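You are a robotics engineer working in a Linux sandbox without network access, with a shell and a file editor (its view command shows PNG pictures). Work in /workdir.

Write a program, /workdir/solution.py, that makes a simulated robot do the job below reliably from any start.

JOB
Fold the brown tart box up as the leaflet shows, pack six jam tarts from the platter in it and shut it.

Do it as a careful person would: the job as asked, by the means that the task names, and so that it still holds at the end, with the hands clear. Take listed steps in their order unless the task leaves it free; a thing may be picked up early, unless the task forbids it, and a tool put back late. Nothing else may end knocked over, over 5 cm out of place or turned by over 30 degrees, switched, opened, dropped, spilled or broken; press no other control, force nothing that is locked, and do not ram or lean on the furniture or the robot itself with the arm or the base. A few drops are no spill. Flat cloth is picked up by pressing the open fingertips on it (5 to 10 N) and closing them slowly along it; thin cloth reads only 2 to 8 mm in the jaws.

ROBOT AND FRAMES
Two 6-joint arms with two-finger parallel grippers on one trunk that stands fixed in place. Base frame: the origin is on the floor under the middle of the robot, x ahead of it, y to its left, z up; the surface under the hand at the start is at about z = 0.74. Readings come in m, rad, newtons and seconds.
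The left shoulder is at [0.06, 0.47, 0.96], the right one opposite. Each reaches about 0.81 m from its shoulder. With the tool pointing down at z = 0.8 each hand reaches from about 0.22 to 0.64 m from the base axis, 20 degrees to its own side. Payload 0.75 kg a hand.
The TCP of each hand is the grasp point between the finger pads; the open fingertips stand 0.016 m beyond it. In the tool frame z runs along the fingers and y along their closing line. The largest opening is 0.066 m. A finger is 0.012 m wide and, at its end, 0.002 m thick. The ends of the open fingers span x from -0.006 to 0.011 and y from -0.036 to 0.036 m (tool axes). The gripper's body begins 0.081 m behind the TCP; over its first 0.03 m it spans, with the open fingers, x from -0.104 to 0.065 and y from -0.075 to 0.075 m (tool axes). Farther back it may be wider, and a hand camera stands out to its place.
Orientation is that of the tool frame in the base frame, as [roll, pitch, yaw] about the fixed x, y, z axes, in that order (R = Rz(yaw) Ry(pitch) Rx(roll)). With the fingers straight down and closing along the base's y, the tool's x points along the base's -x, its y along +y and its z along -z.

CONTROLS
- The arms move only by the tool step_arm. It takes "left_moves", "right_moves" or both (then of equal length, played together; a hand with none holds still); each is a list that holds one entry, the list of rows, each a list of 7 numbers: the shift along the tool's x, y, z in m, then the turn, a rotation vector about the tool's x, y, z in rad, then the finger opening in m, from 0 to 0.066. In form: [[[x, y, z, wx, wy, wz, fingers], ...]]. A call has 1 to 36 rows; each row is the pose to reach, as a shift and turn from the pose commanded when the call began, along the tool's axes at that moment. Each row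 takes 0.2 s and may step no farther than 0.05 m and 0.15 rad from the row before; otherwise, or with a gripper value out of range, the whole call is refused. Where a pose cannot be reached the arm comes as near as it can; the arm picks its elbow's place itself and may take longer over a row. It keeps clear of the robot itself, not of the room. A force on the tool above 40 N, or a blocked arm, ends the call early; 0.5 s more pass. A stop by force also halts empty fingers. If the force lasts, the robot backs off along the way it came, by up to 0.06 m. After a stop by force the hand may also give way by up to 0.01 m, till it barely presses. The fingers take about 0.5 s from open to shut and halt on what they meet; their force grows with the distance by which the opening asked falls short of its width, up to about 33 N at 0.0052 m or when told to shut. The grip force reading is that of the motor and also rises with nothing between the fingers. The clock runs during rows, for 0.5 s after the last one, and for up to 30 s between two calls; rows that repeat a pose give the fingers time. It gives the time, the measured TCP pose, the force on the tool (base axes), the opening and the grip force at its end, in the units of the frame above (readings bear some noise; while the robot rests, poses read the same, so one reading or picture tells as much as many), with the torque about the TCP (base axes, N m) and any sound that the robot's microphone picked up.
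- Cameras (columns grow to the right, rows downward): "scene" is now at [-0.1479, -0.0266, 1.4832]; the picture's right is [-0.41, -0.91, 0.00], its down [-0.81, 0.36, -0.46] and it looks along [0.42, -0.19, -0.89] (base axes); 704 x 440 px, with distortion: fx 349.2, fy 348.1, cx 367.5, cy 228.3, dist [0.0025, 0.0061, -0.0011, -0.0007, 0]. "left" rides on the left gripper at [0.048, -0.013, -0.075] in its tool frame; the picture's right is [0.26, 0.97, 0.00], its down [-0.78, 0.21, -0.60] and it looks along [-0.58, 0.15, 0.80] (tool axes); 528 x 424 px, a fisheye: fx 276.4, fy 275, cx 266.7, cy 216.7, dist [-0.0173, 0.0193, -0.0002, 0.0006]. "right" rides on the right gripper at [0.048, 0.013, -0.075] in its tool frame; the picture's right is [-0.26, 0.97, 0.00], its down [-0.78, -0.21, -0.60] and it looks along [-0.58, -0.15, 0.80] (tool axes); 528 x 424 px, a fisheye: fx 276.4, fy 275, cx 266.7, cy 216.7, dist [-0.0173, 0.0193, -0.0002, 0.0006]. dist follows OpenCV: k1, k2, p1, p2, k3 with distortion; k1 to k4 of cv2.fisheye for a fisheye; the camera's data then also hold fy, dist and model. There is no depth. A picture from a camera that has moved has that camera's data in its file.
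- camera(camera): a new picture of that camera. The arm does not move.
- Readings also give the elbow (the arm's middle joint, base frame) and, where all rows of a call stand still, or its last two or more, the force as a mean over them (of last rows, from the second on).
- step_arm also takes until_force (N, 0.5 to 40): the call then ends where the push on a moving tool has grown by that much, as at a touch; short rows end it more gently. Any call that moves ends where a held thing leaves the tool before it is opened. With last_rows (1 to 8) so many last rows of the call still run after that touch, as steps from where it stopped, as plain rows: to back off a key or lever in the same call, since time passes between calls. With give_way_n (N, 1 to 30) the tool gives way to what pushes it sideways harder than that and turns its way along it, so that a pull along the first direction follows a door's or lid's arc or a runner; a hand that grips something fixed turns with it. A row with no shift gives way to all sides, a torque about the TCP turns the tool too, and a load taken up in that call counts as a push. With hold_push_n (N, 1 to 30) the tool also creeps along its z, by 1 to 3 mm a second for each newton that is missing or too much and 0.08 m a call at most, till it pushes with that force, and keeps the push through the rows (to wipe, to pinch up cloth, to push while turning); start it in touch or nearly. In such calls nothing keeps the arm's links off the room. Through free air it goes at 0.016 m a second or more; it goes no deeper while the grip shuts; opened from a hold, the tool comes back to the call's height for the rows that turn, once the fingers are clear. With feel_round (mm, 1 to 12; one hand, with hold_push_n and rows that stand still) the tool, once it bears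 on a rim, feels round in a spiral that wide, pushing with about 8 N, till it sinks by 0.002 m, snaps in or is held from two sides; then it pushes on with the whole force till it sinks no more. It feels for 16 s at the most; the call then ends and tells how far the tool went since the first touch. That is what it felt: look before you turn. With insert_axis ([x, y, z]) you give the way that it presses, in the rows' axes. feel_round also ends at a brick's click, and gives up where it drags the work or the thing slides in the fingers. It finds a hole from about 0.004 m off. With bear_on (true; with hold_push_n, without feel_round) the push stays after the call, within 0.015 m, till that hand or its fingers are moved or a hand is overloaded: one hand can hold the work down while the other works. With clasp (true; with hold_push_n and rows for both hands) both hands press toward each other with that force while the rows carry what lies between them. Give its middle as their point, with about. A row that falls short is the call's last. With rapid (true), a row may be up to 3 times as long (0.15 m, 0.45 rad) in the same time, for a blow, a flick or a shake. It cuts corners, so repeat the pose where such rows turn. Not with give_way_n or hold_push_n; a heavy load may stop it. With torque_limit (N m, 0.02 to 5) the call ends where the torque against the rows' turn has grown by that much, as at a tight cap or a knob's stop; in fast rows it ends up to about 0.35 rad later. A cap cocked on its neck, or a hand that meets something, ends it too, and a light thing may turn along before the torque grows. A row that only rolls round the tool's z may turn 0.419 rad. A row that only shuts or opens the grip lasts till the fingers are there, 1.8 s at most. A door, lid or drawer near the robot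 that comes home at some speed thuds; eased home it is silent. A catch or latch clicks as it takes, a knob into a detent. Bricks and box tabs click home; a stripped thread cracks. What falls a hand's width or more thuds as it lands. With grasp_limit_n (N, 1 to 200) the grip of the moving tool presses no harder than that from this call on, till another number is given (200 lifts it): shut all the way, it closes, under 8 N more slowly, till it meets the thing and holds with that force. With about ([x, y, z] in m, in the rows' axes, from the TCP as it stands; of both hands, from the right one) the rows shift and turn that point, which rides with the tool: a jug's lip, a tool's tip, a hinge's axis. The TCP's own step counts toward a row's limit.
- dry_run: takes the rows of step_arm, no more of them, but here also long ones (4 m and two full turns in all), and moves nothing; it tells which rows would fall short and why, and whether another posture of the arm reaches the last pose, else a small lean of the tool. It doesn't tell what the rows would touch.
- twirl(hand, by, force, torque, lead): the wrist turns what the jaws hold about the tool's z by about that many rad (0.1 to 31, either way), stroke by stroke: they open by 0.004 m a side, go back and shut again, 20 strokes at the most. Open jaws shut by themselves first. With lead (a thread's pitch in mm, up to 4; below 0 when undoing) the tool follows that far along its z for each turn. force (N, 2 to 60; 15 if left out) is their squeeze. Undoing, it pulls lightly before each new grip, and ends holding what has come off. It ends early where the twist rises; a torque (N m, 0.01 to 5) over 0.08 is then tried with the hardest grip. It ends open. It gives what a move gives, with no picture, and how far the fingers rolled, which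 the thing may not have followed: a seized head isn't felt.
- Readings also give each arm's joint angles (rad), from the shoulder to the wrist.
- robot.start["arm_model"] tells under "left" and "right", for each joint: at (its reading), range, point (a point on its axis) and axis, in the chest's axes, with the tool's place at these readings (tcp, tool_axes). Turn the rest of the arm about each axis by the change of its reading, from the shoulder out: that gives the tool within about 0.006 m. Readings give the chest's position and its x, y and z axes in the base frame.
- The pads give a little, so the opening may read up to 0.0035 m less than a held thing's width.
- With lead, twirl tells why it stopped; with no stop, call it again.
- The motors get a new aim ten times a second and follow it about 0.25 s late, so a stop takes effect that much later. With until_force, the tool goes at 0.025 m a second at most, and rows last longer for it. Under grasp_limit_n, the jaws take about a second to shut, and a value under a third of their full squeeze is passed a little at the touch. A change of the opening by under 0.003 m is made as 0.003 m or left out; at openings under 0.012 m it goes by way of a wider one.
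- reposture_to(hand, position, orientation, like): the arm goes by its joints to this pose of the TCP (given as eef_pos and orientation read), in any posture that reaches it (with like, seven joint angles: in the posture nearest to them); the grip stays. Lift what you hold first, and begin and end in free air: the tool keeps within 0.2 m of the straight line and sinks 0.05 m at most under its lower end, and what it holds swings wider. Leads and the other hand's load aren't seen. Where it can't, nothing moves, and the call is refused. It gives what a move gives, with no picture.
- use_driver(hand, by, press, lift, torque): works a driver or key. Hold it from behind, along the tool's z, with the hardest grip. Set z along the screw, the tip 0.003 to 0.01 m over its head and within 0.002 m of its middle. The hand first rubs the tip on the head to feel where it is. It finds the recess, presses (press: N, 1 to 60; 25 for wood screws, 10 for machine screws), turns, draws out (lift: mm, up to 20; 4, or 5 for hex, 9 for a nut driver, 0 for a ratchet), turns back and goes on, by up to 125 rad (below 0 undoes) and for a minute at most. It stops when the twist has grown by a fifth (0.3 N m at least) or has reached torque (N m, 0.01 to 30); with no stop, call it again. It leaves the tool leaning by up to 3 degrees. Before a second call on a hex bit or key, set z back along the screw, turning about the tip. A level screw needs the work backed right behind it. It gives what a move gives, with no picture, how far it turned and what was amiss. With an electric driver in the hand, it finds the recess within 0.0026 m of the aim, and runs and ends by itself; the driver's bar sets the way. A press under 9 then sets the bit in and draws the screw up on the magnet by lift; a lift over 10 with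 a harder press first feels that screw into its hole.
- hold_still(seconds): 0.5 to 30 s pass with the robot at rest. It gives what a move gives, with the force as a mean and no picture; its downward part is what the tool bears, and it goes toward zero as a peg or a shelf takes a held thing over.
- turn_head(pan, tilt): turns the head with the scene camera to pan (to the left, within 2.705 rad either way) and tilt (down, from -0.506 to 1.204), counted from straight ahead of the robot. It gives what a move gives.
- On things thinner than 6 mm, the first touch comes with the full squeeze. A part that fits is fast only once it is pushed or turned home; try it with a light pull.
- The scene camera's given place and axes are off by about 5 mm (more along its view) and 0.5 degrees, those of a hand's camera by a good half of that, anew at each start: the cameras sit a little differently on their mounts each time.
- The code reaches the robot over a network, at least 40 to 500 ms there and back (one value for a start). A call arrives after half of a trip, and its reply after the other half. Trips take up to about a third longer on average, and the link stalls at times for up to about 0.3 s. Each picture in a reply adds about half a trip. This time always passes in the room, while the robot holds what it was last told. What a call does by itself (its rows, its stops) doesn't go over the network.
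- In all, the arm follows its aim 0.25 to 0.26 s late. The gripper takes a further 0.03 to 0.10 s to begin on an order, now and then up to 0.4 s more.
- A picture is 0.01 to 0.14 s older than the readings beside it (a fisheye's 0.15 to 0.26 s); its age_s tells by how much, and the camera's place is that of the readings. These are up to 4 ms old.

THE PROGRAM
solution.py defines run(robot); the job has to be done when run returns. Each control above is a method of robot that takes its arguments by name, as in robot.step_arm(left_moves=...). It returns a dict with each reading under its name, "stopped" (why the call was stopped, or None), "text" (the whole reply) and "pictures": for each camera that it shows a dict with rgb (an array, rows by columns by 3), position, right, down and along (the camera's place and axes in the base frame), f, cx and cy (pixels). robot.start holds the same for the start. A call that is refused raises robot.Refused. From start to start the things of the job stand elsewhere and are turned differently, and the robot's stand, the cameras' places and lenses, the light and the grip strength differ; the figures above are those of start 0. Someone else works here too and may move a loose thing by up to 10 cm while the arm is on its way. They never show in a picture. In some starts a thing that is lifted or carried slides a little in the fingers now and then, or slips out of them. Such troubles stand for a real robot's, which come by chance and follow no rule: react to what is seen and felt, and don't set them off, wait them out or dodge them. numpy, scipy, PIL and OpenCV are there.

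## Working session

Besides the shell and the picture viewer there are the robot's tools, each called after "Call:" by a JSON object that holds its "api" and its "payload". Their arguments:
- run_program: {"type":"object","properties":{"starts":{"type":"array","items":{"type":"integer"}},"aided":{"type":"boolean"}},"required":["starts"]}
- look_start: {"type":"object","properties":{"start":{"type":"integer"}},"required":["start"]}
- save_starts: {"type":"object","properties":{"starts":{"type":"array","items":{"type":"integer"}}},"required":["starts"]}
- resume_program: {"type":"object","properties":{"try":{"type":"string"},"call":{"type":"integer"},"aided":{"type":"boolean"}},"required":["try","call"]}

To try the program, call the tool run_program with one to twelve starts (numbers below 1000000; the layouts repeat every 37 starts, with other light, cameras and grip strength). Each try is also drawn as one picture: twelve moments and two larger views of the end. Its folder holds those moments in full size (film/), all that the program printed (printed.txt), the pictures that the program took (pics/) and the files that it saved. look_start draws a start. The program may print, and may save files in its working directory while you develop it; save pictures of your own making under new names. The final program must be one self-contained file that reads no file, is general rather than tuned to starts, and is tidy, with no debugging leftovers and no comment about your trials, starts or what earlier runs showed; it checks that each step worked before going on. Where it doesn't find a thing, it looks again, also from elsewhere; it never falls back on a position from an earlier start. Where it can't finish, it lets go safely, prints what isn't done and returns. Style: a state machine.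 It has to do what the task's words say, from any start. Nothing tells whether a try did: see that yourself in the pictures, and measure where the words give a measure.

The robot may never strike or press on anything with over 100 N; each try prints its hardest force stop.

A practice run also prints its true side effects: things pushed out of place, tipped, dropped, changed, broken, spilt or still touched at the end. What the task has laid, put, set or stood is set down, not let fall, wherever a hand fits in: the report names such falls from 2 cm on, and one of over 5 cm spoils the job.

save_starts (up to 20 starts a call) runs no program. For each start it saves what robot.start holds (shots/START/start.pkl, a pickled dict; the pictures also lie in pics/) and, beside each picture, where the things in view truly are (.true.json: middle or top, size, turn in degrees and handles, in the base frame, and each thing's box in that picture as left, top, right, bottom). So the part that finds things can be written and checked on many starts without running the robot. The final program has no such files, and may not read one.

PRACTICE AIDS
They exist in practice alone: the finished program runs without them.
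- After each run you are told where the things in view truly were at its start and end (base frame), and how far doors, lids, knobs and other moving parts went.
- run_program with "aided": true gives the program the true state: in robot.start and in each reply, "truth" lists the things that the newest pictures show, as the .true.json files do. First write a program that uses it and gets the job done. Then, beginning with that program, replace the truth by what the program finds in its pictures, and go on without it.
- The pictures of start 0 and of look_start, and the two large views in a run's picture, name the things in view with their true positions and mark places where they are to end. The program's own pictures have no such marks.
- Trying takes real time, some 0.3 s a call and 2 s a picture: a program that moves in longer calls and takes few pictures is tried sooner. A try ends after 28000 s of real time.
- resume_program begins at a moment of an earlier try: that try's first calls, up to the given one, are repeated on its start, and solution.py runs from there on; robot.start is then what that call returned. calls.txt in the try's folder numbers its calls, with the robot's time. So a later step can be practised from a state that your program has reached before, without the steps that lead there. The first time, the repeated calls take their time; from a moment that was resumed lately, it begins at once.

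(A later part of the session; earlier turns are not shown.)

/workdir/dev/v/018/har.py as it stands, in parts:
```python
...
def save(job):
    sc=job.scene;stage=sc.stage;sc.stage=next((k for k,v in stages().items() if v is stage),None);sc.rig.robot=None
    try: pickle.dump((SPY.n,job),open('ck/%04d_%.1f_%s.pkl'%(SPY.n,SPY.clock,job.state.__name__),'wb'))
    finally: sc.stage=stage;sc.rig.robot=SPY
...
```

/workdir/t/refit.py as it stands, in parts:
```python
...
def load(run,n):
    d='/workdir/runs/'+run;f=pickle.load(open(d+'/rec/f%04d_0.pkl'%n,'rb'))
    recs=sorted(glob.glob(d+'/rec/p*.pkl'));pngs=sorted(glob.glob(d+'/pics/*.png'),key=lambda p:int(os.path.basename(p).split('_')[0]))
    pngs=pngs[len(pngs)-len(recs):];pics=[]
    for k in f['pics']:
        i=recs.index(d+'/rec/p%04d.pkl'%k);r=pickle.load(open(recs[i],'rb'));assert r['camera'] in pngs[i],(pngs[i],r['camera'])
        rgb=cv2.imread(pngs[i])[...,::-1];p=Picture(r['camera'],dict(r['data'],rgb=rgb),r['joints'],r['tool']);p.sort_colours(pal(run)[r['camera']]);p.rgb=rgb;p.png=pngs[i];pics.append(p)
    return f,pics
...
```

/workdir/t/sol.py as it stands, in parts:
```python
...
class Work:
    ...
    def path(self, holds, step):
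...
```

Call:
{"api": "run_program", "payload": {"starts": [75,78,81,84,87,90,93,96,99,102,105,111], "aided": false}}

```text
start 75: the program ran to its end; ended at 1321 s after 712 calls; force stops 0; side effects: none; picture: runs/157_start75/film.png
truly, at the start (base frame, m): brown tart box middle [0.371, -0.089, 0.741], turned 180.0 degrees; jam tart middle [0.399, 0.244, 0.761], turned 151.0 degrees; brown tart box inside top [0.371, -0.091, 0.743], turned 180.0 degrees; jam tart middle [0.421, 0.16, 0.761], turned -172.0 degrees; jam tart middle [0.511, 0.188, 0.761], turned 111.0 degrees; jam tart middle [0.59, 0.213, 0.761], turned 153.0 degrees; jam tart middle [0.57, 0.294, 0.761], turned 141.0 degrees; jam tart middle [0.482, 0.27, 0.761], turned 128.0 degrees; platter middle [0.496, 0.228, 0.745], turned 107.0 degrees; brown tart box right side middle [0.253, -0.089, 0.741], turned to 0.0 degrees (shut 90.0, open 0.0); brown tart box right front ear middle [0.254, 0.037, 0.741], turned to 0.0 degrees (shut 90.0, open 0.0); brown tart box front wall middle [0.372, 0.034, 0.741], turned to -0.0 degrees (shut 90.0, open 0.0); brown tart box wall top middle [0.372, 0.059, 0.741], turned to 0.0 degrees (shut 90.0, open 0.0); brown tart box inner wall middle [0.372, 0.084, 0.741], turned to 0.0 degrees (shut 90.0, open 0.0); brown tart box right back ear middle [0.253, -0.211, 0.741], turned to 0.0 degrees (shut 90.0, open 0.0); brown tart box back wall middle [0.371, -0.212, 0.741], turned to -0.0 degrees (shut 90.0, open 0.0)
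truly, at the end (base frame, m): brown tart box inside top [0.404, -0.152, 0.743], turned 180.0 degrees; brown tart box back wall middle [0.403, -0.253, 0.763], turned to 87.3 degrees (shut 90.0, open 0.0); brown tart box lid middle [0.404, -0.157, 0.781], turned to 94.7 degrees (shut 90.0, open 0.0); brown tart box right lid wing middle [0.312, -0.154, 0.764], turned to 91.5 degrees (shut 90.0, open 0.0); brown tart box right side middle [0.307, -0.15, 0.763], turned to 89.4 degrees (shut 90.0, open 0.0)
truly, parts that move: brown tart box right side turns from 90 (shut) to 0 (open) degrees: 0 at the start, 0 to 134.9 on the way, 89.4 at the end; brown tart box right front ear turns from 90 (shut) to 0 (open) degrees: 0 at the start, -0.8 to 90 on the way, 89.5 at the end; brown tart box front wall turns from 90 (shut) to 0 (open) degrees: -0 at the start, -0 to 90.7 on the way, 89.4 at the end; brown tart box wall top turns from 90 (shut) to 0 (open) degrees: 0 at the start, 0 to 80.4 on the way, 80.3 at the end; brown tart box inner wall turns from 90 (shut) to 0 (open) degrees: 0 at the start, 0 to 124.6 on the way, 98.8 at the end; brown tart box right back ear turns from 90 (shut) to 0 (open) degrees: 0 at the start, 0 to 166.5 on the way, 88.7 at the end; brown tart box back wall turns from 90 (shut) to 0 (open) degrees: -0 at the start, -2.4 to 90.6 on the way, 87.3 at the end; brown tart box left side turns from 90 (shut) to 0 (open) degrees: 0 at the start, -0.1 to 135.9 on the way, 89.4 at the end

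start 78: the program ran to its end; ended at 1228 s after 724 calls; force stops 0; side effects: none; picture: runs/157_start78/film.png
truly, at the start (base frame, m): brown tart box middle [0.413, -0.037, 0.741], turned 155.0 degrees; jam tart middle [0.37, 0.235, 0.761], turned 78.0 degrees; brown tart box inside top [0.413, -0.039, 0.743], turned 155.0 degrees; jam tart middle [0.308, 0.343, 0.761], turned 118.0 degrees; jam tart middle [0.391, 0.32, 0.761], turned 95.0 degrees; jam tart middle [0.451, 0.213, 0.761], turned 120.0 degrees; jam tart middle [0.281, 0.261, 0.761], turned 155.0 degrees; jam tart middle [0.478, 0.292, 0.761], turned 108.0 degrees; brown tart box right side middle [0.306, 0.012, 0.741], turned to 0.0 degrees (shut 90.0, open 0.0); brown tart box right back ear middle [0.255, -0.099, 0.741], turned to 0.0 degrees (shut 90.0, open 0.0); platter middle [0.38, 0.277, 0.745], turned 74.0 degrees; brown tart box right front ear middle [0.359, 0.126, 0.741], turned to 0.0 degrees (shut 90.0, open 0.0); brown tart box back wall middle [0.361, -0.149, 0.741], turned to 0.0 degrees (shut 90.0, open 0.0); brown tart box front wall middle [0.465, 0.075, 0.741], turned to -0.0 degrees (shut 90.0, open 0.0); brown tart box wall top middle [0.476, 0.097, 0.741], turned to 0.0 degrees (shut 90.0, open 0.0); brown tart box inner wall middle [0.486, 0.119, 0.741], turned to 0.0 degrees (shut 90.0, open 0.0)
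truly, at the end (base frame, m): brown tart box inside top [0.397, -0.147, 0.743], turned -179.0 degrees; platter middle [0.38, 0.277, 0.745], turned 74.0 degrees; brown tart box back wall middle [0.399, -0.248, 0.763], turned to 87.4 degrees (shut 90.0, open 0.0); brown tart box lid middle [0.398, -0.152, 0.781], turned to 94.5 degrees (shut 90.0, open 0.0); brown tart box right lid wing middle [0.305, -0.152, 0.764], turned to 89.3 degrees (shut 90.0, open 0.0); brown tart box right side middle [0.301, -0.147, 0.763], turned to 89.4 degrees (shut 90.0, open 0.0)
truly, parts that move: brown tart box right side turns from 90 (shut) to 0 (open) degrees: 0 at the start, -0.1 to 135 on the way, 89.4 at the end; brown tart box right back ear turns from 90 (shut) to 0 (open) degrees: 0 at the start, -0.4 to 164.1 on the way, 89.2 at the end; brown tart box right front ear turns from 90 (shut) to 0 (open) degrees: 0 at the start, -0.8 to 90 on the way, 89.5 at the end; brown tart box back wall turns from 90 (shut) to 0 (open) degrees: 0 at the start, -2.6 to 90.6 on the way, 87.4 at the end; brown tart box front wall turns from 90 (shut) to 0 (open) degrees: -0 at the start, -0 to 90.7 on the way, 89.4 at the end; brown tart box wall top turns from 90 (shut) to 0 (open) degrees: 0 at the start, 0 to 83.5 on the way, 83.2 at the end; brown tart box inner wall turns from 90 (shut) to 0 (open) degrees: 0 at the start, 0 to 126.4 on the way, 95.8 at the end; brown tart box right lid wing turns from 90 (shut) to 0 (open) degrees: 0 at the start, -0.5 to 171.5 on the way, 89.3 at the end
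Trying again, as the left hand slid off the inner wall.
Trying again, as a tart isn't where it should be.

start 81: the program ran to its end; ended at 1165 s after 669 calls; force stops 0; side effects: none; picture: runs/157_start81/film.png
truly, at the start (base frame, m): brown tart box middle [0.412, -0.185, 0.741], turned 153.0 degrees; jam tart middle [0.566, 0.185, 0.761], turned -50.0 degrees; brown tart box inside top [0.411, -0.187, 0.743], turned 153.0 degrees; jam tart middle [0.441, 0.179, 0.761], turned -110.0 degrees; jam tart middle [0.374, 0.241, 0.761], turned -97.0 degrees; jam tart middle [0.432, 0.301, 0.761], turned -85.0 degrees; jam tart middle [0.496, 0.247, 0.761], turned -127.0 degrees; jam tart middle [0.507, 0.122, 0.761], turned -87.0 degrees; brown tart box right side middle [0.307, -0.131, 0.741], turned to 0.0 degrees (shut 90.0, open 0.0); brown tart box right front ear middle [0.365, -0.02, 0.741], turned to 0.0 degrees (shut 90.0, open 0.0); platter middle [0.47, 0.213, 0.745], turned -131.0 degrees; brown tart box right back ear middle [0.251, -0.24, 0.741], turned to 0.0 degrees (shut 90.0, open 0.0); brown tart box front wall middle [0.469, -0.076, 0.741], turned to -0.0 degrees (shut 90.0, open 0.0); brown tart box wall top middle [0.48, -0.054, 0.741], turned to 0.0 degrees (shut 90.0, open 0.0); brown tart box inner wall middle [0.492, -0.032, 0.741], turned to 0.0 degrees (shut 90.0, open 0.0); brown tart box back wall middle [0.355, -0.295, 0.741], turned to -0.0 degrees (shut 90.0, open 0.0)
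truly, at the end (base frame, m): brown tart box inside top [0.397, -0.15, 0.743], turned -180.0 degrees; brown tart box back wall middle [0.398, -0.251, 0.763], turned to 87.2 degrees (shut 90.0, open 0.0); brown tart box lid middle [0.397, -0.155, 0.781], turned to 94.7 degrees (shut 90.0, open 0.0); brown tart box right lid wing middle [0.305, -0.153, 0.764], turned to 89.7 degrees (shut 90.0, open 0.0); brown tart box right side middle [0.301, -0.149, 0.763], turned to 89.4 degrees (shut 90.0, open 0.0); platter middle [0.47, 0.213, 0.745], turned -131.0 degrees
truly, parts that move: brown tart box right side turns from 90 (shut) to 0 (open) degrees: 0 at the start, -0.1 to 134.9 on the way, 89.4 at the end; brown tart box right front ear turns from 90 (shut) to 0 (open) degrees: 0 at the start, -0.7 to 90 on the way, 89.5 at the end; brown tart box right back ear turns from 90 (shut) to 0 (open) degrees: 0 at the start, -0.5 to 167.5 on the way, 88.8 at the end; brown tart box front wall turns from 90 (shut) to 0 (open) degrees: -0 at the start, -0 to 90.7 on the way, 89.4 at the end; brown tart box wall top turns from 90 (shut) to 0 (open) degrees: 0 at the start, 0 to 83 on the way, 82.6 at the end; brown tart box inner wall turns from 90 (shut) to 0 (open) degrees: 0 at the start, 0 to 125.9 on the way, 96.5 at the end; brown tart box back wall turns from 90 (shut) to 0 (open) degrees: -0 at the start, -2.4 to 90.6 on the way, 87.2 at the end; brown tart box left side turns from 90 (shut) to 0 (open) degrees: 0 at the start, -0.1 to 135.9 on the way, 89.4 at the end

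start 84: the program ran to its end; ended at 1218 s after 687 calls; force stops 0; side effects: none; picture: runs/157_start84/film.png
truly, at the start (base frame, m): brown tart box middle [0.401, -0.143, 0.741], turned -176.0 degrees; jam tart middle [0.5, 0.207, 0.761], turned 73.0 degrees; brown tart box inside top [0.401, -0.145, 0.743], turned -176.0 degrees; jam tart middle [0.321, 0.296, 0.761], turned 120.0 degrees; jam tart middle [0.445, 0.28, 0.761], turned 60.0 degrees; jam tart middle [0.379, 0.223, 0.761], turned 43.0 degrees; jam tart middle [0.39, 0.347, 0.761], turned 83.0 degrees; jam tart middle [0.433, 0.159, 0.761], turned 85.0 degrees; brown tart box front wall middle [0.392, -0.02, 0.741], turned to -0.0 degrees (shut 90.0, open 0.0); brown tart box wall top middle [0.39, 0.004, 0.741], turned to 0.0 degrees (shut 90.0, open 0.0); brown tart box inner wall middle [0.388, 0.029, 0.741], turned to 0.0 degrees (shut 90.0, open 0.0); platter middle [0.411, 0.252, 0.745], turned 39.0 degrees; brown tart box right front ear middle [0.274, -0.027, 0.741], turned to 0.0 degrees (shut 90.0, open 0.0); brown tart box right side middle [0.283, -0.152, 0.741], turned to 0.0 degrees (shut 90.0, open 0.0); brown tart box left front ear middle [0.51, -0.01, 0.741], turned to 0.0 degrees (shut 90.0, open 0.0); brown tart box left side middle [0.519, -0.135, 0.741], turned to 0.0 degrees (shut 90.0, open 0.0)
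truly, at the end (base frame, m): brown tart box inside top [0.401, -0.153, 0.743], turned 178.0 degrees; brown tart box back wall middle [0.397, -0.254, 0.763], turned to 87.2 degrees (shut 90.0, open 0.0); platter middle [0.409, 0.252, 0.745], turned 39.0 degrees; brown tart box lid middle [0.401, -0.159, 0.781], turned to 94.7 degrees (shut 90.0, open 0.0); brown tart box right lid wing middle [0.309, -0.153, 0.764], turned to 90.3 degrees (shut 90.0, open 0.0); brown tart box right side middle [0.304, -0.148, 0.763], turned to 89.4 degrees (shut 90.0, open 0.0)
truly, parts that move: brown tart box front wall turns from 90 (shut) to 0 (open) degrees: -0 at the start, -0 to 90.7 on the way, 89.4 at the end; brown tart box wall top turns from 90 (shut) to 0 (open) degrees: 0 at the start, 0 to 79.9 on the way, 79.7 at the end; brown tart box inner wall turns from 90 (shut) to 0 (open) degrees: 0 at the start, 0 to 125.7 on the way, 99.4 at the end; brown tart box right front ear turns from 90 (shut) to 0 (open) degrees: 0 at the start, -0.7 to 90.5 on the way, 89.5 at the end; brown tart box right side turns from 90 (shut) to 0 (open) degrees: 0 at the start, -0.1 to 134.9 on the way, 89.4 at the end; brown tart box left front ear turns from 90 (shut) to 0 (open) degrees: 0 at the start, -1.7 to 90.3 on the way, 89.5 at the end; brown tart box left side turns from 90 (shut) to 0 (open) degrees: 0 at the start, -0.1 to 136.4 on the way, 89.4 at the end; brown tart box back wall turns from 90 (shut) to 0 (open) degrees: -0 at the start, -2.4 to 90.6 on the way, 87.2 at the end

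start 87: the program ran to its end; ended at 1462 s after 762 calls; force stops 0; side effects: none; picture: runs/157_start87/film.png
truly, at the start (base frame, m): brown tart box middle [0.477, -0.269, 0.741], turned -162.0 degrees; jam tart middle [0.48, 0.184, 0.761], turned -158.0 degrees; brown tart box inside top [0.477, -0.271, 0.743], turned -162.0 degrees; jam tart middle [0.366, 0.14, 0.761], turned 177.0 degrees; jam tart middle [0.447, 0.107, 0.761], turned 160.0 degrees; jam tart middle [0.408, 0.022, 0.761], turned -124.0 degrees; jam tart middle [0.331, 0.062, 0.761], turned -160.0 degrees; jam tart middle [0.407, 0.223, 0.761], turned -170.0 degrees; brown tart box right front ear middle [0.327, -0.185, 0.741], turned to 0.0 degrees (shut 90.0, open 0.0); brown tart box inner wall middle [0.425, -0.104, 0.741], turned to 0.0 degrees (shut 90.0, open 0.0); brown tart box wall top middle [0.432, -0.128, 0.741], turned to 0.0 degrees (shut 90.0, open 0.0); brown tart box front wall middle [0.44, -0.151, 0.741], turned to -0.0 degrees (shut 90.0, open 0.0); platter middle [0.407, 0.123, 0.745], turned 155.0 degrees; brown tart box right side middle [0.364, -0.305, 0.741], turned to 0.0 degrees (shut 90.0, open 0.0); brown tart box left front ear middle [0.552, -0.114, 0.741], turned to 0.0 degrees (shut 90.0, open 0.0); brown tart box left side middle [0.589, -0.233, 0.741], turned to 0.0 degrees (shut 90.0, open 0.0)
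truly, at the end (base frame, m): brown tart box inside top [0.397, -0.155, 0.743], turned 180.0 degrees; brown tart box back wall middle [0.397, -0.256, 0.763], turned to 87.3 degrees (shut 90.0, open 0.0); brown tart box lid middle [0.397, -0.16, 0.781], turned to 94.7 degrees (shut 90.0, open 0.0); brown tart box right lid wing middle [0.306, -0.157, 0.764], turned to 92.9 degrees (shut 90.0, open 0.0); brown tart box right side middle [0.301, -0.152, 0.763], turned to 89.4 degrees (shut 90.0, open 0.0)
truly, parts that move: brown tart box right front ear turns from 90 (shut) to 0 (open) degrees: 0 at the start, -0.1 to 92.1 on the way, 89.5 at the end; brown tart box inner wall turns from 90 (shut) to 0 (open) degrees: 0 at the start, 0 to 126.9 on the way, 98 at the end; brown tart box wall top turns from 90 (shut) to 0 (open) degrees: 0 at the start, -0.1 to 81.2 on the way, 80.9 at the end; brown tart box front wall turns from 90 (shut) to 0 (open) degrees: -0 at the start, -0 to 90.7 on the way, 89.4 at the end; brown tart box right side turns from 90 (shut) to 0 (open) degrees: 0 at the start, 0 to 132.8 on the way, 89.4 at the end; brown tart box left front ear turns from 90 (shut) to 0 (open) degrees: 0 at the start, -1.4 to 90.9 on the way, 89.5 at the end; brown tart box left side turns from 90 (shut) to 0 (open) degrees: 0 at the start, -0.1 to 135.8 on the way, 89.4 at the end; brown tart box right back ear turns from 90 (shut) to 0 (open) degrees: 0 at the start, -1.7 to 164 on the way, 87.3 at the end

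start 90: the program ran to its end; ended at 1379 s after 764 calls; force stops 1, the hardest at 40 N; side effects: none; picture: runs/157_start90/film.png
truly, at the start (base frame, m): brown tart box middle [0.334, -0.12, 0.741], turned -170.0 degrees; jam tart middle [0.406, 0.155, 0.761], turned -121.0 degrees; brown tart box inside top [0.334, -0.122, 0.743], turned -170.0 degrees; jam tart middle [0.352, 0.229, 0.761], turned -107.0 degrees; jam tart middle [0.42, 0.277, 0.761], turned -95.0 degrees; jam tart middle [0.53, 0.138, 0.761], turned -61.0 degrees; jam tart middle [0.472, 0.212, 0.761], turned -137.0 degrees; jam tart middle [0.46, 0.088, 0.761], turned -97.0 degrees; platter middle [0.44, 0.183, 0.745], turned -142.0 degrees; brown tart box front wall middle [0.313, 0.001, 0.741], turned to -0.0 degrees (shut 90.0, open 0.0); brown tart box left side middle [0.45, -0.1, 0.741], turned to 0.0 degrees (shut 90.0, open 0.0); brown tart box wall top middle [0.308, 0.026, 0.741], turned to 0.0 degrees (shut 90.0, open 0.0); brown tart box right side middle [0.218, -0.141, 0.741], turned to 0.0 degrees (shut 90.0, open 0.0); brown tart box left front ear middle [0.429, 0.024, 0.741], turned to 0.0 degrees (shut 90.0, open 0.0); brown tart box inner wall middle [0.304, 0.05, 0.741], turned to 0.0 degrees (shut 90.0, open 0.0); brown tart box back wall middle [0.355, -0.242, 0.741], turned to -0.0 degrees (shut 90.0, open 0.0)
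truly, at the end (base frame, m): brown tart box inside top [0.4, -0.157, 0.743], turned 179.0 degrees; brown tart box back wall middle [0.399, -0.258, 0.763], turned to 87.2 degrees (shut 90.0, open 0.0); brown tart box lid middle [0.4, -0.163, 0.781], turned to 94.7 degrees (shut 90.0, open 0.0); brown tart box right lid wing middle [0.308, -0.159, 0.764], turned to 91.0 degrees (shut 90.0, open 0.0); brown tart box right side middle [0.303, -0.155, 0.763], turned to 89.4 degrees (shut 90.0, open 0.0)
truly, parts that move: brown tart box front wall turns from 90 (shut) to 0 (open) degrees: -0 at the start, -0 to 90.7 on the way, 89.4 at the end; brown tart box left side turns from 90 (shut) to 0 (open) degrees: 0 at the start, -0.1 to 136.1 on the way, 89.4 at the end; brown tart box wall top turns from 90 (shut) to 0 (open) degrees: 0 at the start, 0 to 80.9 on the way, 80.7 at the end; brown tart box right side turns from 90 (shut) to 0 (open) degrees: 0 at the start, 0 to 128.2 on the way, 89.4 at the end; brown tart box left front ear turns from 90 (shut) to 0 (open) degrees: 0 at the start, -1.4 to 90 on the way, 89.5 at the end; brown tart box inner wall turns from 90 (shut) to 0 (open) degrees: 0 at the start, 0 to 124.8 on the way, 98.3 at the end; brown tart box back wall turns from 90 (shut) to 0 (open) degrees: -0 at the start, -2.6 to 90.6 on the way, 87.2 at the end; brown tart box right front ear turns from 90 (shut) to 0 (open) degrees: 0 at the start, 0 to 90 on the way, 89.5 at the end
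Trying again, as the right hand was stopped (stopped in row 2 (right hand): the force on the tool passed its limit at 40 N (the readings are from after the stop); the commanded pose is now the measured one).
Trying again, as the left hand slid off the inner wall.
Trying again, as a tart isn't where it should be.

start 93: the program ran to its end; ended at 1081 s after 620 calls; force stops 0; side effects: none; picture: runs/157_start93/film.png
truly, at the start (base frame, m): brown tart box middle [0.352, -0.292, 0.741], turned 176.0 degrees; jam tart middle [0.385, 0.033, 0.761], turned -61.0 degrees; brown tart box inside top [0.352, -0.293, 0.743], turned 176.0 degrees; jam tart middle [0.47, 0.046, 0.761], turned -37.0 degrees; jam tart middle [0.368, 0.119, 0.761], turned -77.0 degrees; jam tart middle [0.286, 0.105, 0.761], turned -35.0 degrees; jam tart middle [0.294, 0.023, 0.761], turned -47.0 degrees; jam tart middle [0.461, 0.133, 0.761], turned -1.0 degrees; brown tart box front wall middle [0.36, -0.169, 0.741], turned to -0.0 degrees (shut 90.0, open 0.0); platter middle [0.377, 0.077, 0.745], turned -82.0 degrees; brown tart box wall top middle [0.362, -0.144, 0.741], turned to 0.0 degrees (shut 90.0, open 0.0); brown tart box inner wall middle [0.363, -0.119, 0.741], turned to 0.0 degrees (shut 90.0, open 0.0); brown tart box left front ear middle [0.478, -0.174, 0.741], turned to 0.0 degrees (shut 90.0, open 0.0); brown tart box right front ear middle [0.242, -0.159, 0.741], turned to 0.0 degrees (shut 90.0, open 0.0); brown tart box left side middle [0.47, -0.299, 0.741], turned to 0.0 degrees (shut 90.0, open 0.0); brown tart box right side middle [0.234, -0.284, 0.741], turned to 0.0 degrees (shut 90.0, open 0.0)
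truly, at the end (base frame, m): brown tart box inside top [0.391, -0.159, 0.743], turned 180.0 degrees; brown tart box back wall middle [0.39, -0.259, 0.763], turned to 87.2 degrees (shut 90.0, open 0.0); brown tart box lid middle [0.391, -0.164, 0.781], turned to 94.7 degrees (shut 90.0, open 0.0); brown tart box right lid wing middle [0.3, -0.161, 0.764], turned to 92.8 degrees (shut 90.0, open 0.0); brown tart box right side middle [0.295, -0.156, 0.763], turned to 89.4 degrees (shut 90.0, open 0.0)
truly, parts that move: brown tart box front wall turns from 90 (shut) to 0 (open) degrees: -0 at the start, -0 to 90.7 on the way, 89.3 at the end; brown tart box wall top turns from 90 (shut) to 0 (open) degrees: 0 at the start, 0 to 85.2 on the way, 84.3 at the end; brown tart box inner wall turns from 90 (shut) to 0 (open) degrees: 0 at the start, 0 to 126.1 on the way, 94.8 at the end; brown tart box left front ear turns from 90 (shut) to 0 (open) degrees: 0 at the start, -1.4 to 90.1 on the way, 89.5 at the end; brown tart box right front ear turns from 90 (shut) to 0 (open) degrees: 0 at the start, -0.7 to 90.1 on the way, 89.5 at the end; brown tart box left side turns from 90 (shut) to 0 (open) degrees: 0 at the start, -0.1 to 136 on the way, 89.4 at the end; brown tart box right side turns from 90 (shut) to 0 (open) degrees: 0 at the start, 0 to 134.9 on the way, 89.4 at the end; brown tart box back wall turns from 90 (shut) to 0 (open) degrees: -0 at the start, -2.6 to 90.6 on the way, 87.2 at the end

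start 96: the program ran to its end; ended at 1267 s after 718 calls; force stops 1, the hardest at 40 N; side effects: none; picture: runs/157_start96/film.png
truly, at the start (base frame, m): brown tart box middle [0.427, -0.218, 0.741], turned -175.0 degrees; jam tart middle [0.397, 0.181, 0.761], turned -56.0 degrees; brown tart box inside top [0.427, -0.22, 0.743], turned -175.0 degrees; jam tart middle [0.548, 0.06, 0.761], turned -58.0 degrees; jam tart middle [0.463, 0.078, 0.761], turned -82.0 degrees; jam tart middle [0.57, 0.143, 0.761], turned -22.0 degrees; jam tart middle [0.374, 0.101, 0.761], turned -68.0 degrees; jam tart middle [0.479, 0.164, 0.761], turned -98.0 degrees; platter middle [0.472, 0.122, 0.745], turned -103.0 degrees; brown tart box right front ear middle [0.298, -0.105, 0.741], turned to 0.0 degrees (shut 90.0, open 0.0); brown tart box inner wall middle [0.411, -0.047, 0.741], turned to 0.0 degrees (shut 90.0, open 0.0); brown tart box wall top middle [0.413, -0.071, 0.741], turned to 0.0 degrees (shut 90.0, open 0.0); brown tart box front wall middle [0.416, -0.096, 0.741], turned to -0.0 degrees (shut 90.0, open 0.0); brown tart box right side middle [0.31, -0.23, 0.741], turned to 0.0 degrees (shut 90.0, open 0.0); brown tart box left front ear middle [0.533, -0.083, 0.741], turned to 0.0 degrees (shut 90.0, open 0.0); brown tart box right back ear middle [0.321, -0.352, 0.741], turned to 0.0 degrees (shut 90.0, open 0.0)
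truly, at the end (base frame, m): brown tart box inside top [0.391, -0.162, 0.743], turned 179.0 degrees; brown tart box back wall middle [0.389, -0.263, 0.763], turned to 87.2 degrees (shut 90.0, open 0.0); brown tart box lid middle [0.391, -0.167, 0.781], turned to 94.7 degrees (shut 90.0, open 0.0); brown tart box right lid wing middle [0.3, -0.163, 0.764], turned to 92.4 degrees (shut 90.0, open 0.0); brown tart box right side middle [0.294, -0.158, 0.763], turned to 89.4 degrees (shut 90.0, open 0.0)
truly, parts that move: brown tart box right front ear turns from 90 (shut) to 0 (open) degrees: 0 at the start, 0 to 90 on the way, 89.5 at the end; brown tart box inner wall turns from 90 (shut) to 0 (open) degrees: 0 at the start, 0 to 126 on the way, 94.8 at the end; brown tart box wall top turns from 90 (shut) to 0 (open) degrees: 0 at the start, -0.1 to 84.7 on the way, 84.4 at the end; brown tart box front wall turns from 90 (shut) to 0 (open) degrees: -0 at the start, -0 to 90.7 on the way, 89.3 at the end; brown tart box right side turns from 90 (shut) to 0 (open) degrees: 0 at the start, -0.1 to 130.1 on the way, 89.4 at the end; brown tart box left front ear turns from 90 (shut) to 0 (open) degrees: 0 at the start, -1.4 to 90.2 on the way, 89.5 at the end; brown tart box right back ear turns from 90 (shut) to 0 (open) degrees: 0 at the start, 0 to 163.5 on the way, 86.5 at the end; brown tart box right lid wing turns from 90 (shut) to 0 (open) degrees: 0 at the start, -1.7 to 172 on the way, 92.4 at the end
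Trying again, as the right hand was stopped (stopped in row 4 (right hand): the force on the tool passed its limit at 40 N (the readings are from after the stop); the commanded pose is now the measured one).
Trying again, as the left hand slid off the inner wall.

start 99: the program ran to its end; ended at 1176 s after 688 calls; force stops 0; side effects: none; picture: runs/157_start99/film.png
truly, at the start (base frame, m): brown tart box middle [0.36, -0.199, 0.742], turned -177.0 degrees; jam tart middle [0.348, 0.124, 0.761], turned 48.0 degrees; brown tart box inside top [0.36, -0.201, 0.743], turned -177.0 degrees; jam tart middle [0.407, 0.066, 0.761], turned 90.0 degrees; jam tart middle [0.283, 0.192, 0.761], turned 125.0 degrees; jam tart middle [0.348, 0.249, 0.761], turned 88.0 degrees; jam tart middle [0.408, 0.188, 0.761], turned 65.0 degrees; jam tart middle [0.47, 0.12, 0.761], turned 79.0 degrees; platter middle [0.377, 0.156, 0.745], turned 44.0 degrees; brown tart box front wall middle [0.353, -0.076, 0.741], turned to 0.0 degrees (shut 90.0, open 0.0); brown tart box wall top middle [0.351, -0.052, 0.741], turned to -0.0 degrees (shut 90.0, open 0.0); brown tart box inner wall middle [0.35, -0.027, 0.741], turned to 0.0 degrees (shut 90.0, open 0.0); brown tart box right front ear middle [0.235, -0.081, 0.741], turned to 0.0 degrees (shut 90.0, open 0.0); brown tart box right side middle [0.242, -0.206, 0.742], turned to 0.0 degrees (shut 90.0, open 0.0); brown tart box left front ear middle [0.471, -0.068, 0.741], turned to 0.0 degrees (shut 90.0, open 0.0); brown tart box left side middle [0.478, -0.193, 0.742], turned to 0.0 degrees (shut 90.0, open 0.0)
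truly, at the end (base frame, m): brown tart box inside top [0.401, -0.154, 0.743], turned 180.0 degrees; brown tart box back wall middle [0.4, -0.255, 0.763], turned to 87.2 degrees (shut 90.0, open 0.0); brown tart box lid middle [0.401, -0.159, 0.781], turned to 94.7 degrees (shut 90.0, open 0.0); brown tart box right lid wing middle [0.309, -0.157, 0.764], turned to 90.2 degrees (shut 90.0, open 0.0); brown tart box right side middle [0.304, -0.152, 0.763], turned to 89.4 degrees (shut 90.0, open 0.0)
truly, parts that move: brown tart box front wall turns from 90 (shut) to 0 (open) degrees: 0 at the start, 0 to 90.7 on the way, 89.3 at the end; brown tart box wall top turns from 90 (shut) to 0 (open) degrees: -0 at the start, -0 to 84.4 on the way, 84.3 at the end; brown tart box inner wall turns from 90 (shut) to 0 (open) degrees: 0 at the start, 0 to 126.6 on the way, 94.8 at the end; brown tart box right front ear turns from 90 (shut) to 0 (open) degrees: 0 at the start, -0.5 to 90 on the way, 89.5 at the end; brown tart box right side turns from 90 (shut) to 0 (open) degrees: 0 at the start, 0 to 134.4 on the way, 89.4 at the end; brown tart box left front ear turns from 90 (shut) to 0 (open) degrees: 0 at the start, -1.9 to 90.1 on the way, 89.5 at the end; brown tart box left side turns from 90 (shut) to 0 (open) degrees: 0 at the start, -0.1 to 136.2 on the way, 89.4 at the end; brown tart box back wall turns from 90 (shut) to 0 (open) degrees: -0 at the start, -2.5 to 90.6 on the way, 87.2 at the end
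Trying again, as the right hand was stopped (out of reach).

start 102: the program ran to its end; ended at 1357 s after 699 calls; force stops 0; side effects: none; picture: runs/157_start102/film.png
truly, at the start (base frame, m): brown tart box middle [0.495, -0.284, 0.741], turned -163.0 degrees; jam tart middle [0.498, 0.117, 0.761], turned -19.0 degrees; brown tart box inside top [0.495, -0.285, 0.743], turned -163.0 degrees; jam tart middle [0.488, 0.242, 0.761], turned 41.0 degrees; jam tart middle [0.428, 0.17, 0.761], turned -35.0 degrees; jam tart middle [0.553, 0.183, 0.761], turned 5.0 degrees; jam tart middle [0.376, 0.104, 0.761], turned 7.0 degrees; jam tart middle [0.437, 0.048, 0.761], turned -5.0 degrees; brown tart box right front ear middle [0.345, -0.199, 0.741], turned to 0.0 degrees (shut 90.0, open 0.0); platter middle [0.463, 0.144, 0.745], turned -40.0 degrees; brown tart box inner wall middle [0.443, -0.119, 0.741], turned to 0.0 degrees (shut 90.0, open 0.0); brown tart box wall top middle [0.451, -0.142, 0.741], turned to 0.0 degrees (shut 90.0, open 0.0); brown tart box front wall middle [0.458, -0.166, 0.741], turned to -0.0 degrees (shut 90.0, open 0.0); brown tart box right side middle [0.382, -0.319, 0.741], turned to 0.0 degrees (shut 90.0, open 0.0); brown tart box left front ear middle [0.57, -0.129, 0.741], turned to 0.0 degrees (shut 90.0, open 0.0); brown tart box right back ear middle [0.419, -0.436, 0.741], turned to 0.0 degrees (shut 90.0, open 0.0)
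truly, at the end (base frame, m): brown tart box inside top [0.398, -0.156, 0.743], turned 179.0 degrees; brown tart box back wall middle [0.397, -0.257, 0.763], turned to 87.2 degrees (shut 90.0, open 0.0); brown tart box lid middle [0.398, -0.161, 0.781], turned to 94.7 degrees (shut 90.0, open 0.0); brown tart box right lid wing middle [0.306, -0.158, 0.764], turned to 90.5 degrees (shut 90.0, open 0.0); brown tart box right side middle [0.302, -0.153, 0.763], turned to 89.4 degrees (shut 90.0, open 0.0)
truly, parts that move: brown tart box right front ear turns from 90 (shut) to 0 (open) degrees: 0 at the start, -0.5 to 90.6 on the way, 89.5 at the end; brown tart box inner wall turns from 90 (shut) to 0 (open) degrees: 0 at the start, 0 to 131 on the way, 99.7 at the end; brown tart box wall top turns from 90 (shut) to 0 (open) degrees: 0 at the start, 0 to 80.4 on the way, 79.3 at the end; brown tart box front wall turns from 90 (shut) to 0 (open) degrees: -0 at the start, -0 to 90.7 on the way, 89.4 at the end; brown tart box right side turns from 90 (shut) to 0 (open) degrees: 0 at the start, 0 to 134.7 on the way, 89.4 at the end; brown tart box left front ear turns from 90 (shut) to 0 (open) degrees: 0 at the start, -1.3 to 90.1 on the way, 89.5 at the end; brown tart box right back ear turns from 90 (shut) to 0 (open) degrees: 0 at the start, -0.1 to 164.5 on the way, 88.7 at the end; brown tart box left side turns from 90 (shut) to 0 (open) degrees: 0 at the start, -0.1 to 135.3 on the way, 89.4 at the end
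Trying again, as the left hand slid off the inner wall.

start 105: the program ran to its end; ended at 1138 s after 643 calls; force stops 0; side effects: none; picture: runs/157_start105/film.png
truly, at the start (base frame, m): brown tart box middle [0.377, -0.086, 0.741], turned 156.0 degrees; jam tart middle [0.48, 0.23, 0.761], turned -40.0 degrees; brown tart box inside top [0.376, -0.087, 0.743], turned 156.0 degrees; jam tart middle [0.303, 0.216, 0.761], turned -50.0 degrees; jam tart middle [0.394, 0.221, 0.761], turned -63.0 degrees; jam tart middle [0.382, 0.308, 0.761], turned -80.0 degrees; jam tart middle [0.3, 0.299, 0.761], turned -38.0 degrees; jam tart middle [0.476, 0.317, 0.761], turned -4.0 degrees; brown tart box right front ear middle [0.32, 0.077, 0.741], turned to 0.0 degrees (shut 90.0, open 0.0); brown tart box front wall middle [0.427, 0.027, 0.741], turned to -0.0 degrees (shut 90.0, open 0.0); brown tart box right side middle [0.269, -0.037, 0.741], turned to 0.0 degrees (shut 90.0, open 0.0); brown tart box wall top middle [0.437, 0.05, 0.741], turned to 0.0 degrees (shut 90.0, open 0.0); brown tart box inner wall middle [0.447, 0.072, 0.741], turned to 0.0 degrees (shut 90.0, open 0.0); brown tart box left front ear middle [0.536, -0.02, 0.741], turned to 0.0 degrees (shut 90.0, open 0.0); brown tart box left side middle [0.485, -0.134, 0.741], turned to 0.0 degrees (shut 90.0, open 0.0); brown tart box right back ear middle [0.219, -0.149, 0.741], turned to 0.0 degrees (shut 90.0, open 0.0)
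truly, at the end (base frame, m): brown tart box inside top [0.4, -0.158, 0.743], turned 179.0 degrees; brown tart box back wall middle [0.398, -0.259, 0.763], turned to 87.2 degrees (shut 90.0, open 0.0); platter middle [0.389, 0.266, 0.745], turned -85.0 degrees; brown tart box lid middle [0.4, -0.164, 0.781], turned to 94.7 degrees (shut 90.0, open 0.0); brown tart box right lid wing middle [0.308, -0.16, 0.764], turned to 92.2 degrees (shut 90.0, open 0.0); brown tart box right side middle [0.303, -0.155, 0.763], turned to 89.4 degrees (shut 90.0, open 0.0)
truly, parts that move: brown tart box right front ear turns from 90 (shut) to 0 (open) degrees: 0 at the start, -0.8 to 90.1 on the way, 89.5 at the end; brown tart box front wall turns from 90 (shut) to 0 (open) degrees: -0 at the start, -0 to 90.8 on the way, 89.4 at the end; brown tart box right side turns from 90 (shut) to 0 (open) degrees: 0 at the start, -0.1 to 135 on the way, 89.4 at the end; brown tart box wall top turns from 90 (shut) to 0 (open) degrees: 0 at the start, 0 to 82 on the way, 81.2 at the end; brown tart box inner wall turns from 90 (shut) to 0 (open) degrees: 0 at the start, 0 to 139.1 on the way, 97.9 at the end; brown tart box left front ear turns from 90 (shut) to 0 (open) degrees: 0 at the start, -1.4 to 89.9 on the way, 89.5 at the end; brown tart box left side turns from 90 (shut) to 0 (open) degrees: 0 at the start, -0.1 to 135.7 on the way, 89.4 at the end; brown tart box right back ear turns from 90 (shut) to 0 (open) degrees: 0 at the start, -0.4 to 163.5 on the way, 86.1 at the end

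start 111: the program ran to its end; ended at 1334 s after 802 calls; force stops 0; side effects: none; picture: runs/157_start111/film.png
truly, at the start (base frame, m): brown tart box middle [0.305, -0.299, 0.741], turned -180.0 degrees; jam tart middle [0.485, 0.164, 0.761], turned 160.0 degrees; brown tart box inside top [0.305, -0.3, 0.743], turned -180.0 degrees; jam tart middle [0.409, 0.113, 0.761], turned 147.0 degrees; jam tart middle [0.386, -0.01, 0.761], turned -154.0 degrees; jam tart middle [0.53, 0.094, 0.761], turned 172.0 degrees; jam tart middle [0.339, 0.063, 0.761], turned 170.0 degrees; jam tart middle [0.463, 0.044, 0.761], turned 130.0 degrees; brown tart box wall top middle [0.303, -0.15, 0.741], turned to 0.0 degrees (shut 90.0, open 0.0); brown tart box inner wall middle [0.303, -0.126, 0.741], turned to 0.0 degrees (shut 90.0, open 0.0); brown tart box front wall middle [0.304, -0.175, 0.741], turned to -0.0 degrees (shut 90.0, open 0.0); brown tart box left front ear middle [0.422, -0.172, 0.741], turned to 0.0 degrees (shut 90.0, open 0.0); brown tart box right front ear middle [0.186, -0.174, 0.741], turned to 0.0 degrees (shut 90.0, open 0.0); platter middle [0.436, 0.078, 0.745], turned 125.0 degrees; brown tart box left side middle [0.423, -0.298, 0.741], turned to 0.0 degrees (shut 90.0, open 0.0); brown tart box right side middle [0.186, -0.3, 0.741], turned to 0.0 degrees (shut 90.0, open 0.0)
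truly, at the end (base frame, m): brown tart box inside top [0.386, -0.167, 0.743], turned 179.0 degrees; brown tart box back wall middle [0.384, -0.268, 0.763], turned to 87.2 degrees (shut 90.0, open 0.0); brown tart box lid middle [0.386, -0.172, 0.781], turned to 94.7 degrees (shut 90.0, open 0.0); brown tart box right lid wing middle [0.294, -0.168, 0.764], turned to 90.5 degrees (shut 90.0, open 0.0); brown tart box right side middle [0.289, -0.163, 0.763], turned to 89.4 degrees (shut 90.0, open 0.0); leaflet middle [0.661, -0.377, 0.873], turned -92.0 degrees
truly, parts that move: brown tart box wall top turns from 90 (shut) to 0 (open) degrees: 0 at the start, 0 to 83.3 on the way, 82.8 at the end; brown tart box inner wall turns from 90 (shut) to 0 (open) degrees: 0 at the start, 0 to 131.2 on the way, 96.3 at the end; brown tart box front wall turns from 90 (shut) to 0 (open) degrees: -0 at the start, -0 to 90.7 on the way, 89.4 at the end; brown tart box left front ear turns from 90 (shut) to 0 (open) degrees: 0 at the start, -0.6 to 90.4 on the way, 89.5 at the end; brown tart box right front ear turns from 90 (shut) to 0 (open) degrees: 0 at the start, 0 to 90.1 on the way, 89.5 at the end; brown tart box left side turns from 90 (shut) to 0 (open) degrees: 0 at the start, -0.1 to 135.7 on the way, 89.4 at the end; brown tart box right side turns from 90 (shut) to 0 (open) degrees: 0 at the start, -0.1 to 129.1 on the way, 89.4 at the end; brown tart box back wall turns from 90 (shut) to 0 (open) degrees: -0 at the start, -2.3 to 90.6 on the way, 87.2 at the end
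```

```bash
cd /workdir; ls runs/157_start75 runs/157_start75/film; ls runs/157_start75/pics | tail -24; tail -5 runs/157_start75/calls.txt
```

```text
runs/157_start75:
calls.txt
film
film.png
pics
printed.txt
solution.py

runs/157_start75/film:
00_0s.png
01_136s.png
02_302s.png
03_494s.png
04_584s.png
05_713s.png
06_812s.png
07_855s.png
08_946s.png
09_1214s.png
10_1263s.png
11_1321s.png
685_scene.json
685_scene.png
686_scene.json
686_scene.png
688_scene.json
688_scene.png
689_left.json
689_left.png
697_scene.json
697_scene.png
698_right.json
698_right.png
709_scene.json
709_scene.png
710_left.json
710_left.png
734_scene.json
734_scene.png
735_scene.json
735_scene.png
737_scene.json
737_scene.png
738_left.json
738_left.png
708 1309.6 s camera
709 1314.6 s step_arm
710 1314.9 s camera
711 1315.3 s camera
712 1320.7 s step_arm
```

View /workdir/runs/157_start75/film.png

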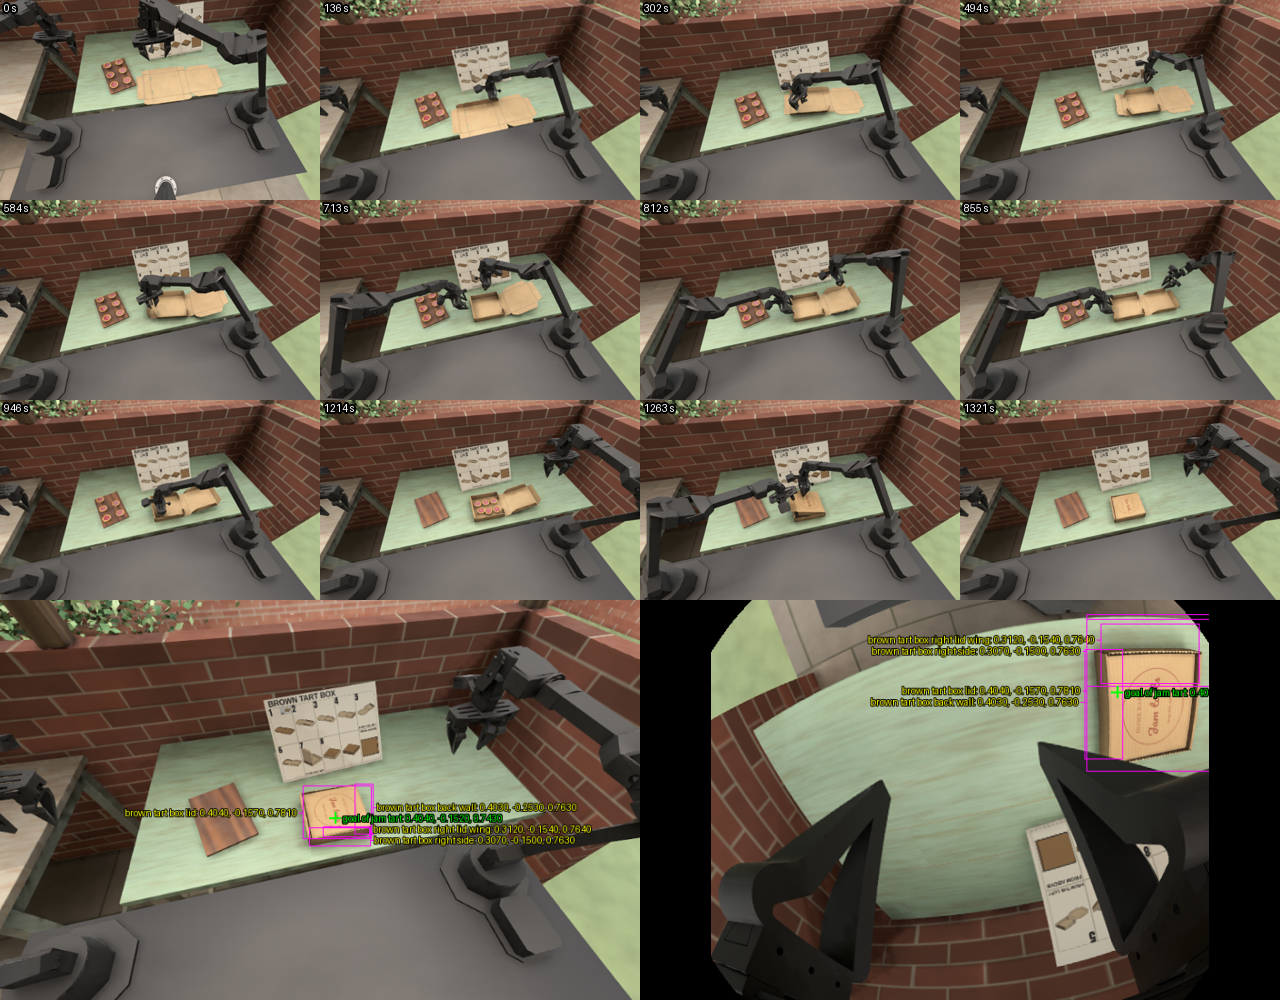

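```bash
cd /workdir; cat > t/ends.py <<'EOF'
import sys,glob,json,re,os
import numpy as np
from PIL import Image,ImageDraw
def crop(f,p,half,size=200):
    d=json.load(open(f[:-4]+'.json'));im=Image.open(f).convert('RGB')
    v=np.array(p)-d['position'];z=v@d['along'];u=d['cx']+d['f']*(v@d['right'])/z;w=d['cy']+d['f']*(v@d['down'])/z
    return im.crop((int(u-half),int(w-half),int(u+half),int(w+half))).resize((size,size),Image.LANCZOS)
runs=sorted(glob.glob('/workdir/runs/%s_start*'%sys.argv[1]),key=lambda d:int(d.split('start')[-1]))
M=Image.new('RGB',(1320,220*((len(runs)+1)//2)))
for k,d in enumerate(runs):
    P=sorted(glob.glob(d+'/pics/*.png'),key=lambda f:int(os.path.basename(f).split('_')[0]))
    S=[f for f in P if 'scene' in f];L=[f for f in P if 'left' in f]
    names=[os.path.basename(f).split('_')[1][0] for f in P]
    # the last scene picture before the left hand braces the box for shutting
    i=max(j for j in range(len(P)-3) if names[j:j+4]==['s','l','s','r'])
    x,y=(k%2)*660,(k//2)*220
    M.paste(crop(P[i-1],(0.4,-0.16,0.76),62,220),(x,y));M.paste(crop(S[-1] if False else S[-2],(0.4,-0.16,0.76),62,220),(x+220,y))
    M.paste(Image.open(L[-1]).convert('RGB').crop((52,0,476,424)).resize((220,220),Image.LANCZOS),(x+440,y))
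    ImageDraw.Draw(M).text((x+3,y+3),d.split('/')[-1],fill=(255,255,0))
M.save('/tmp/ends.png')
EOF
python t/ends.py 157
```

```text
(no output)
```

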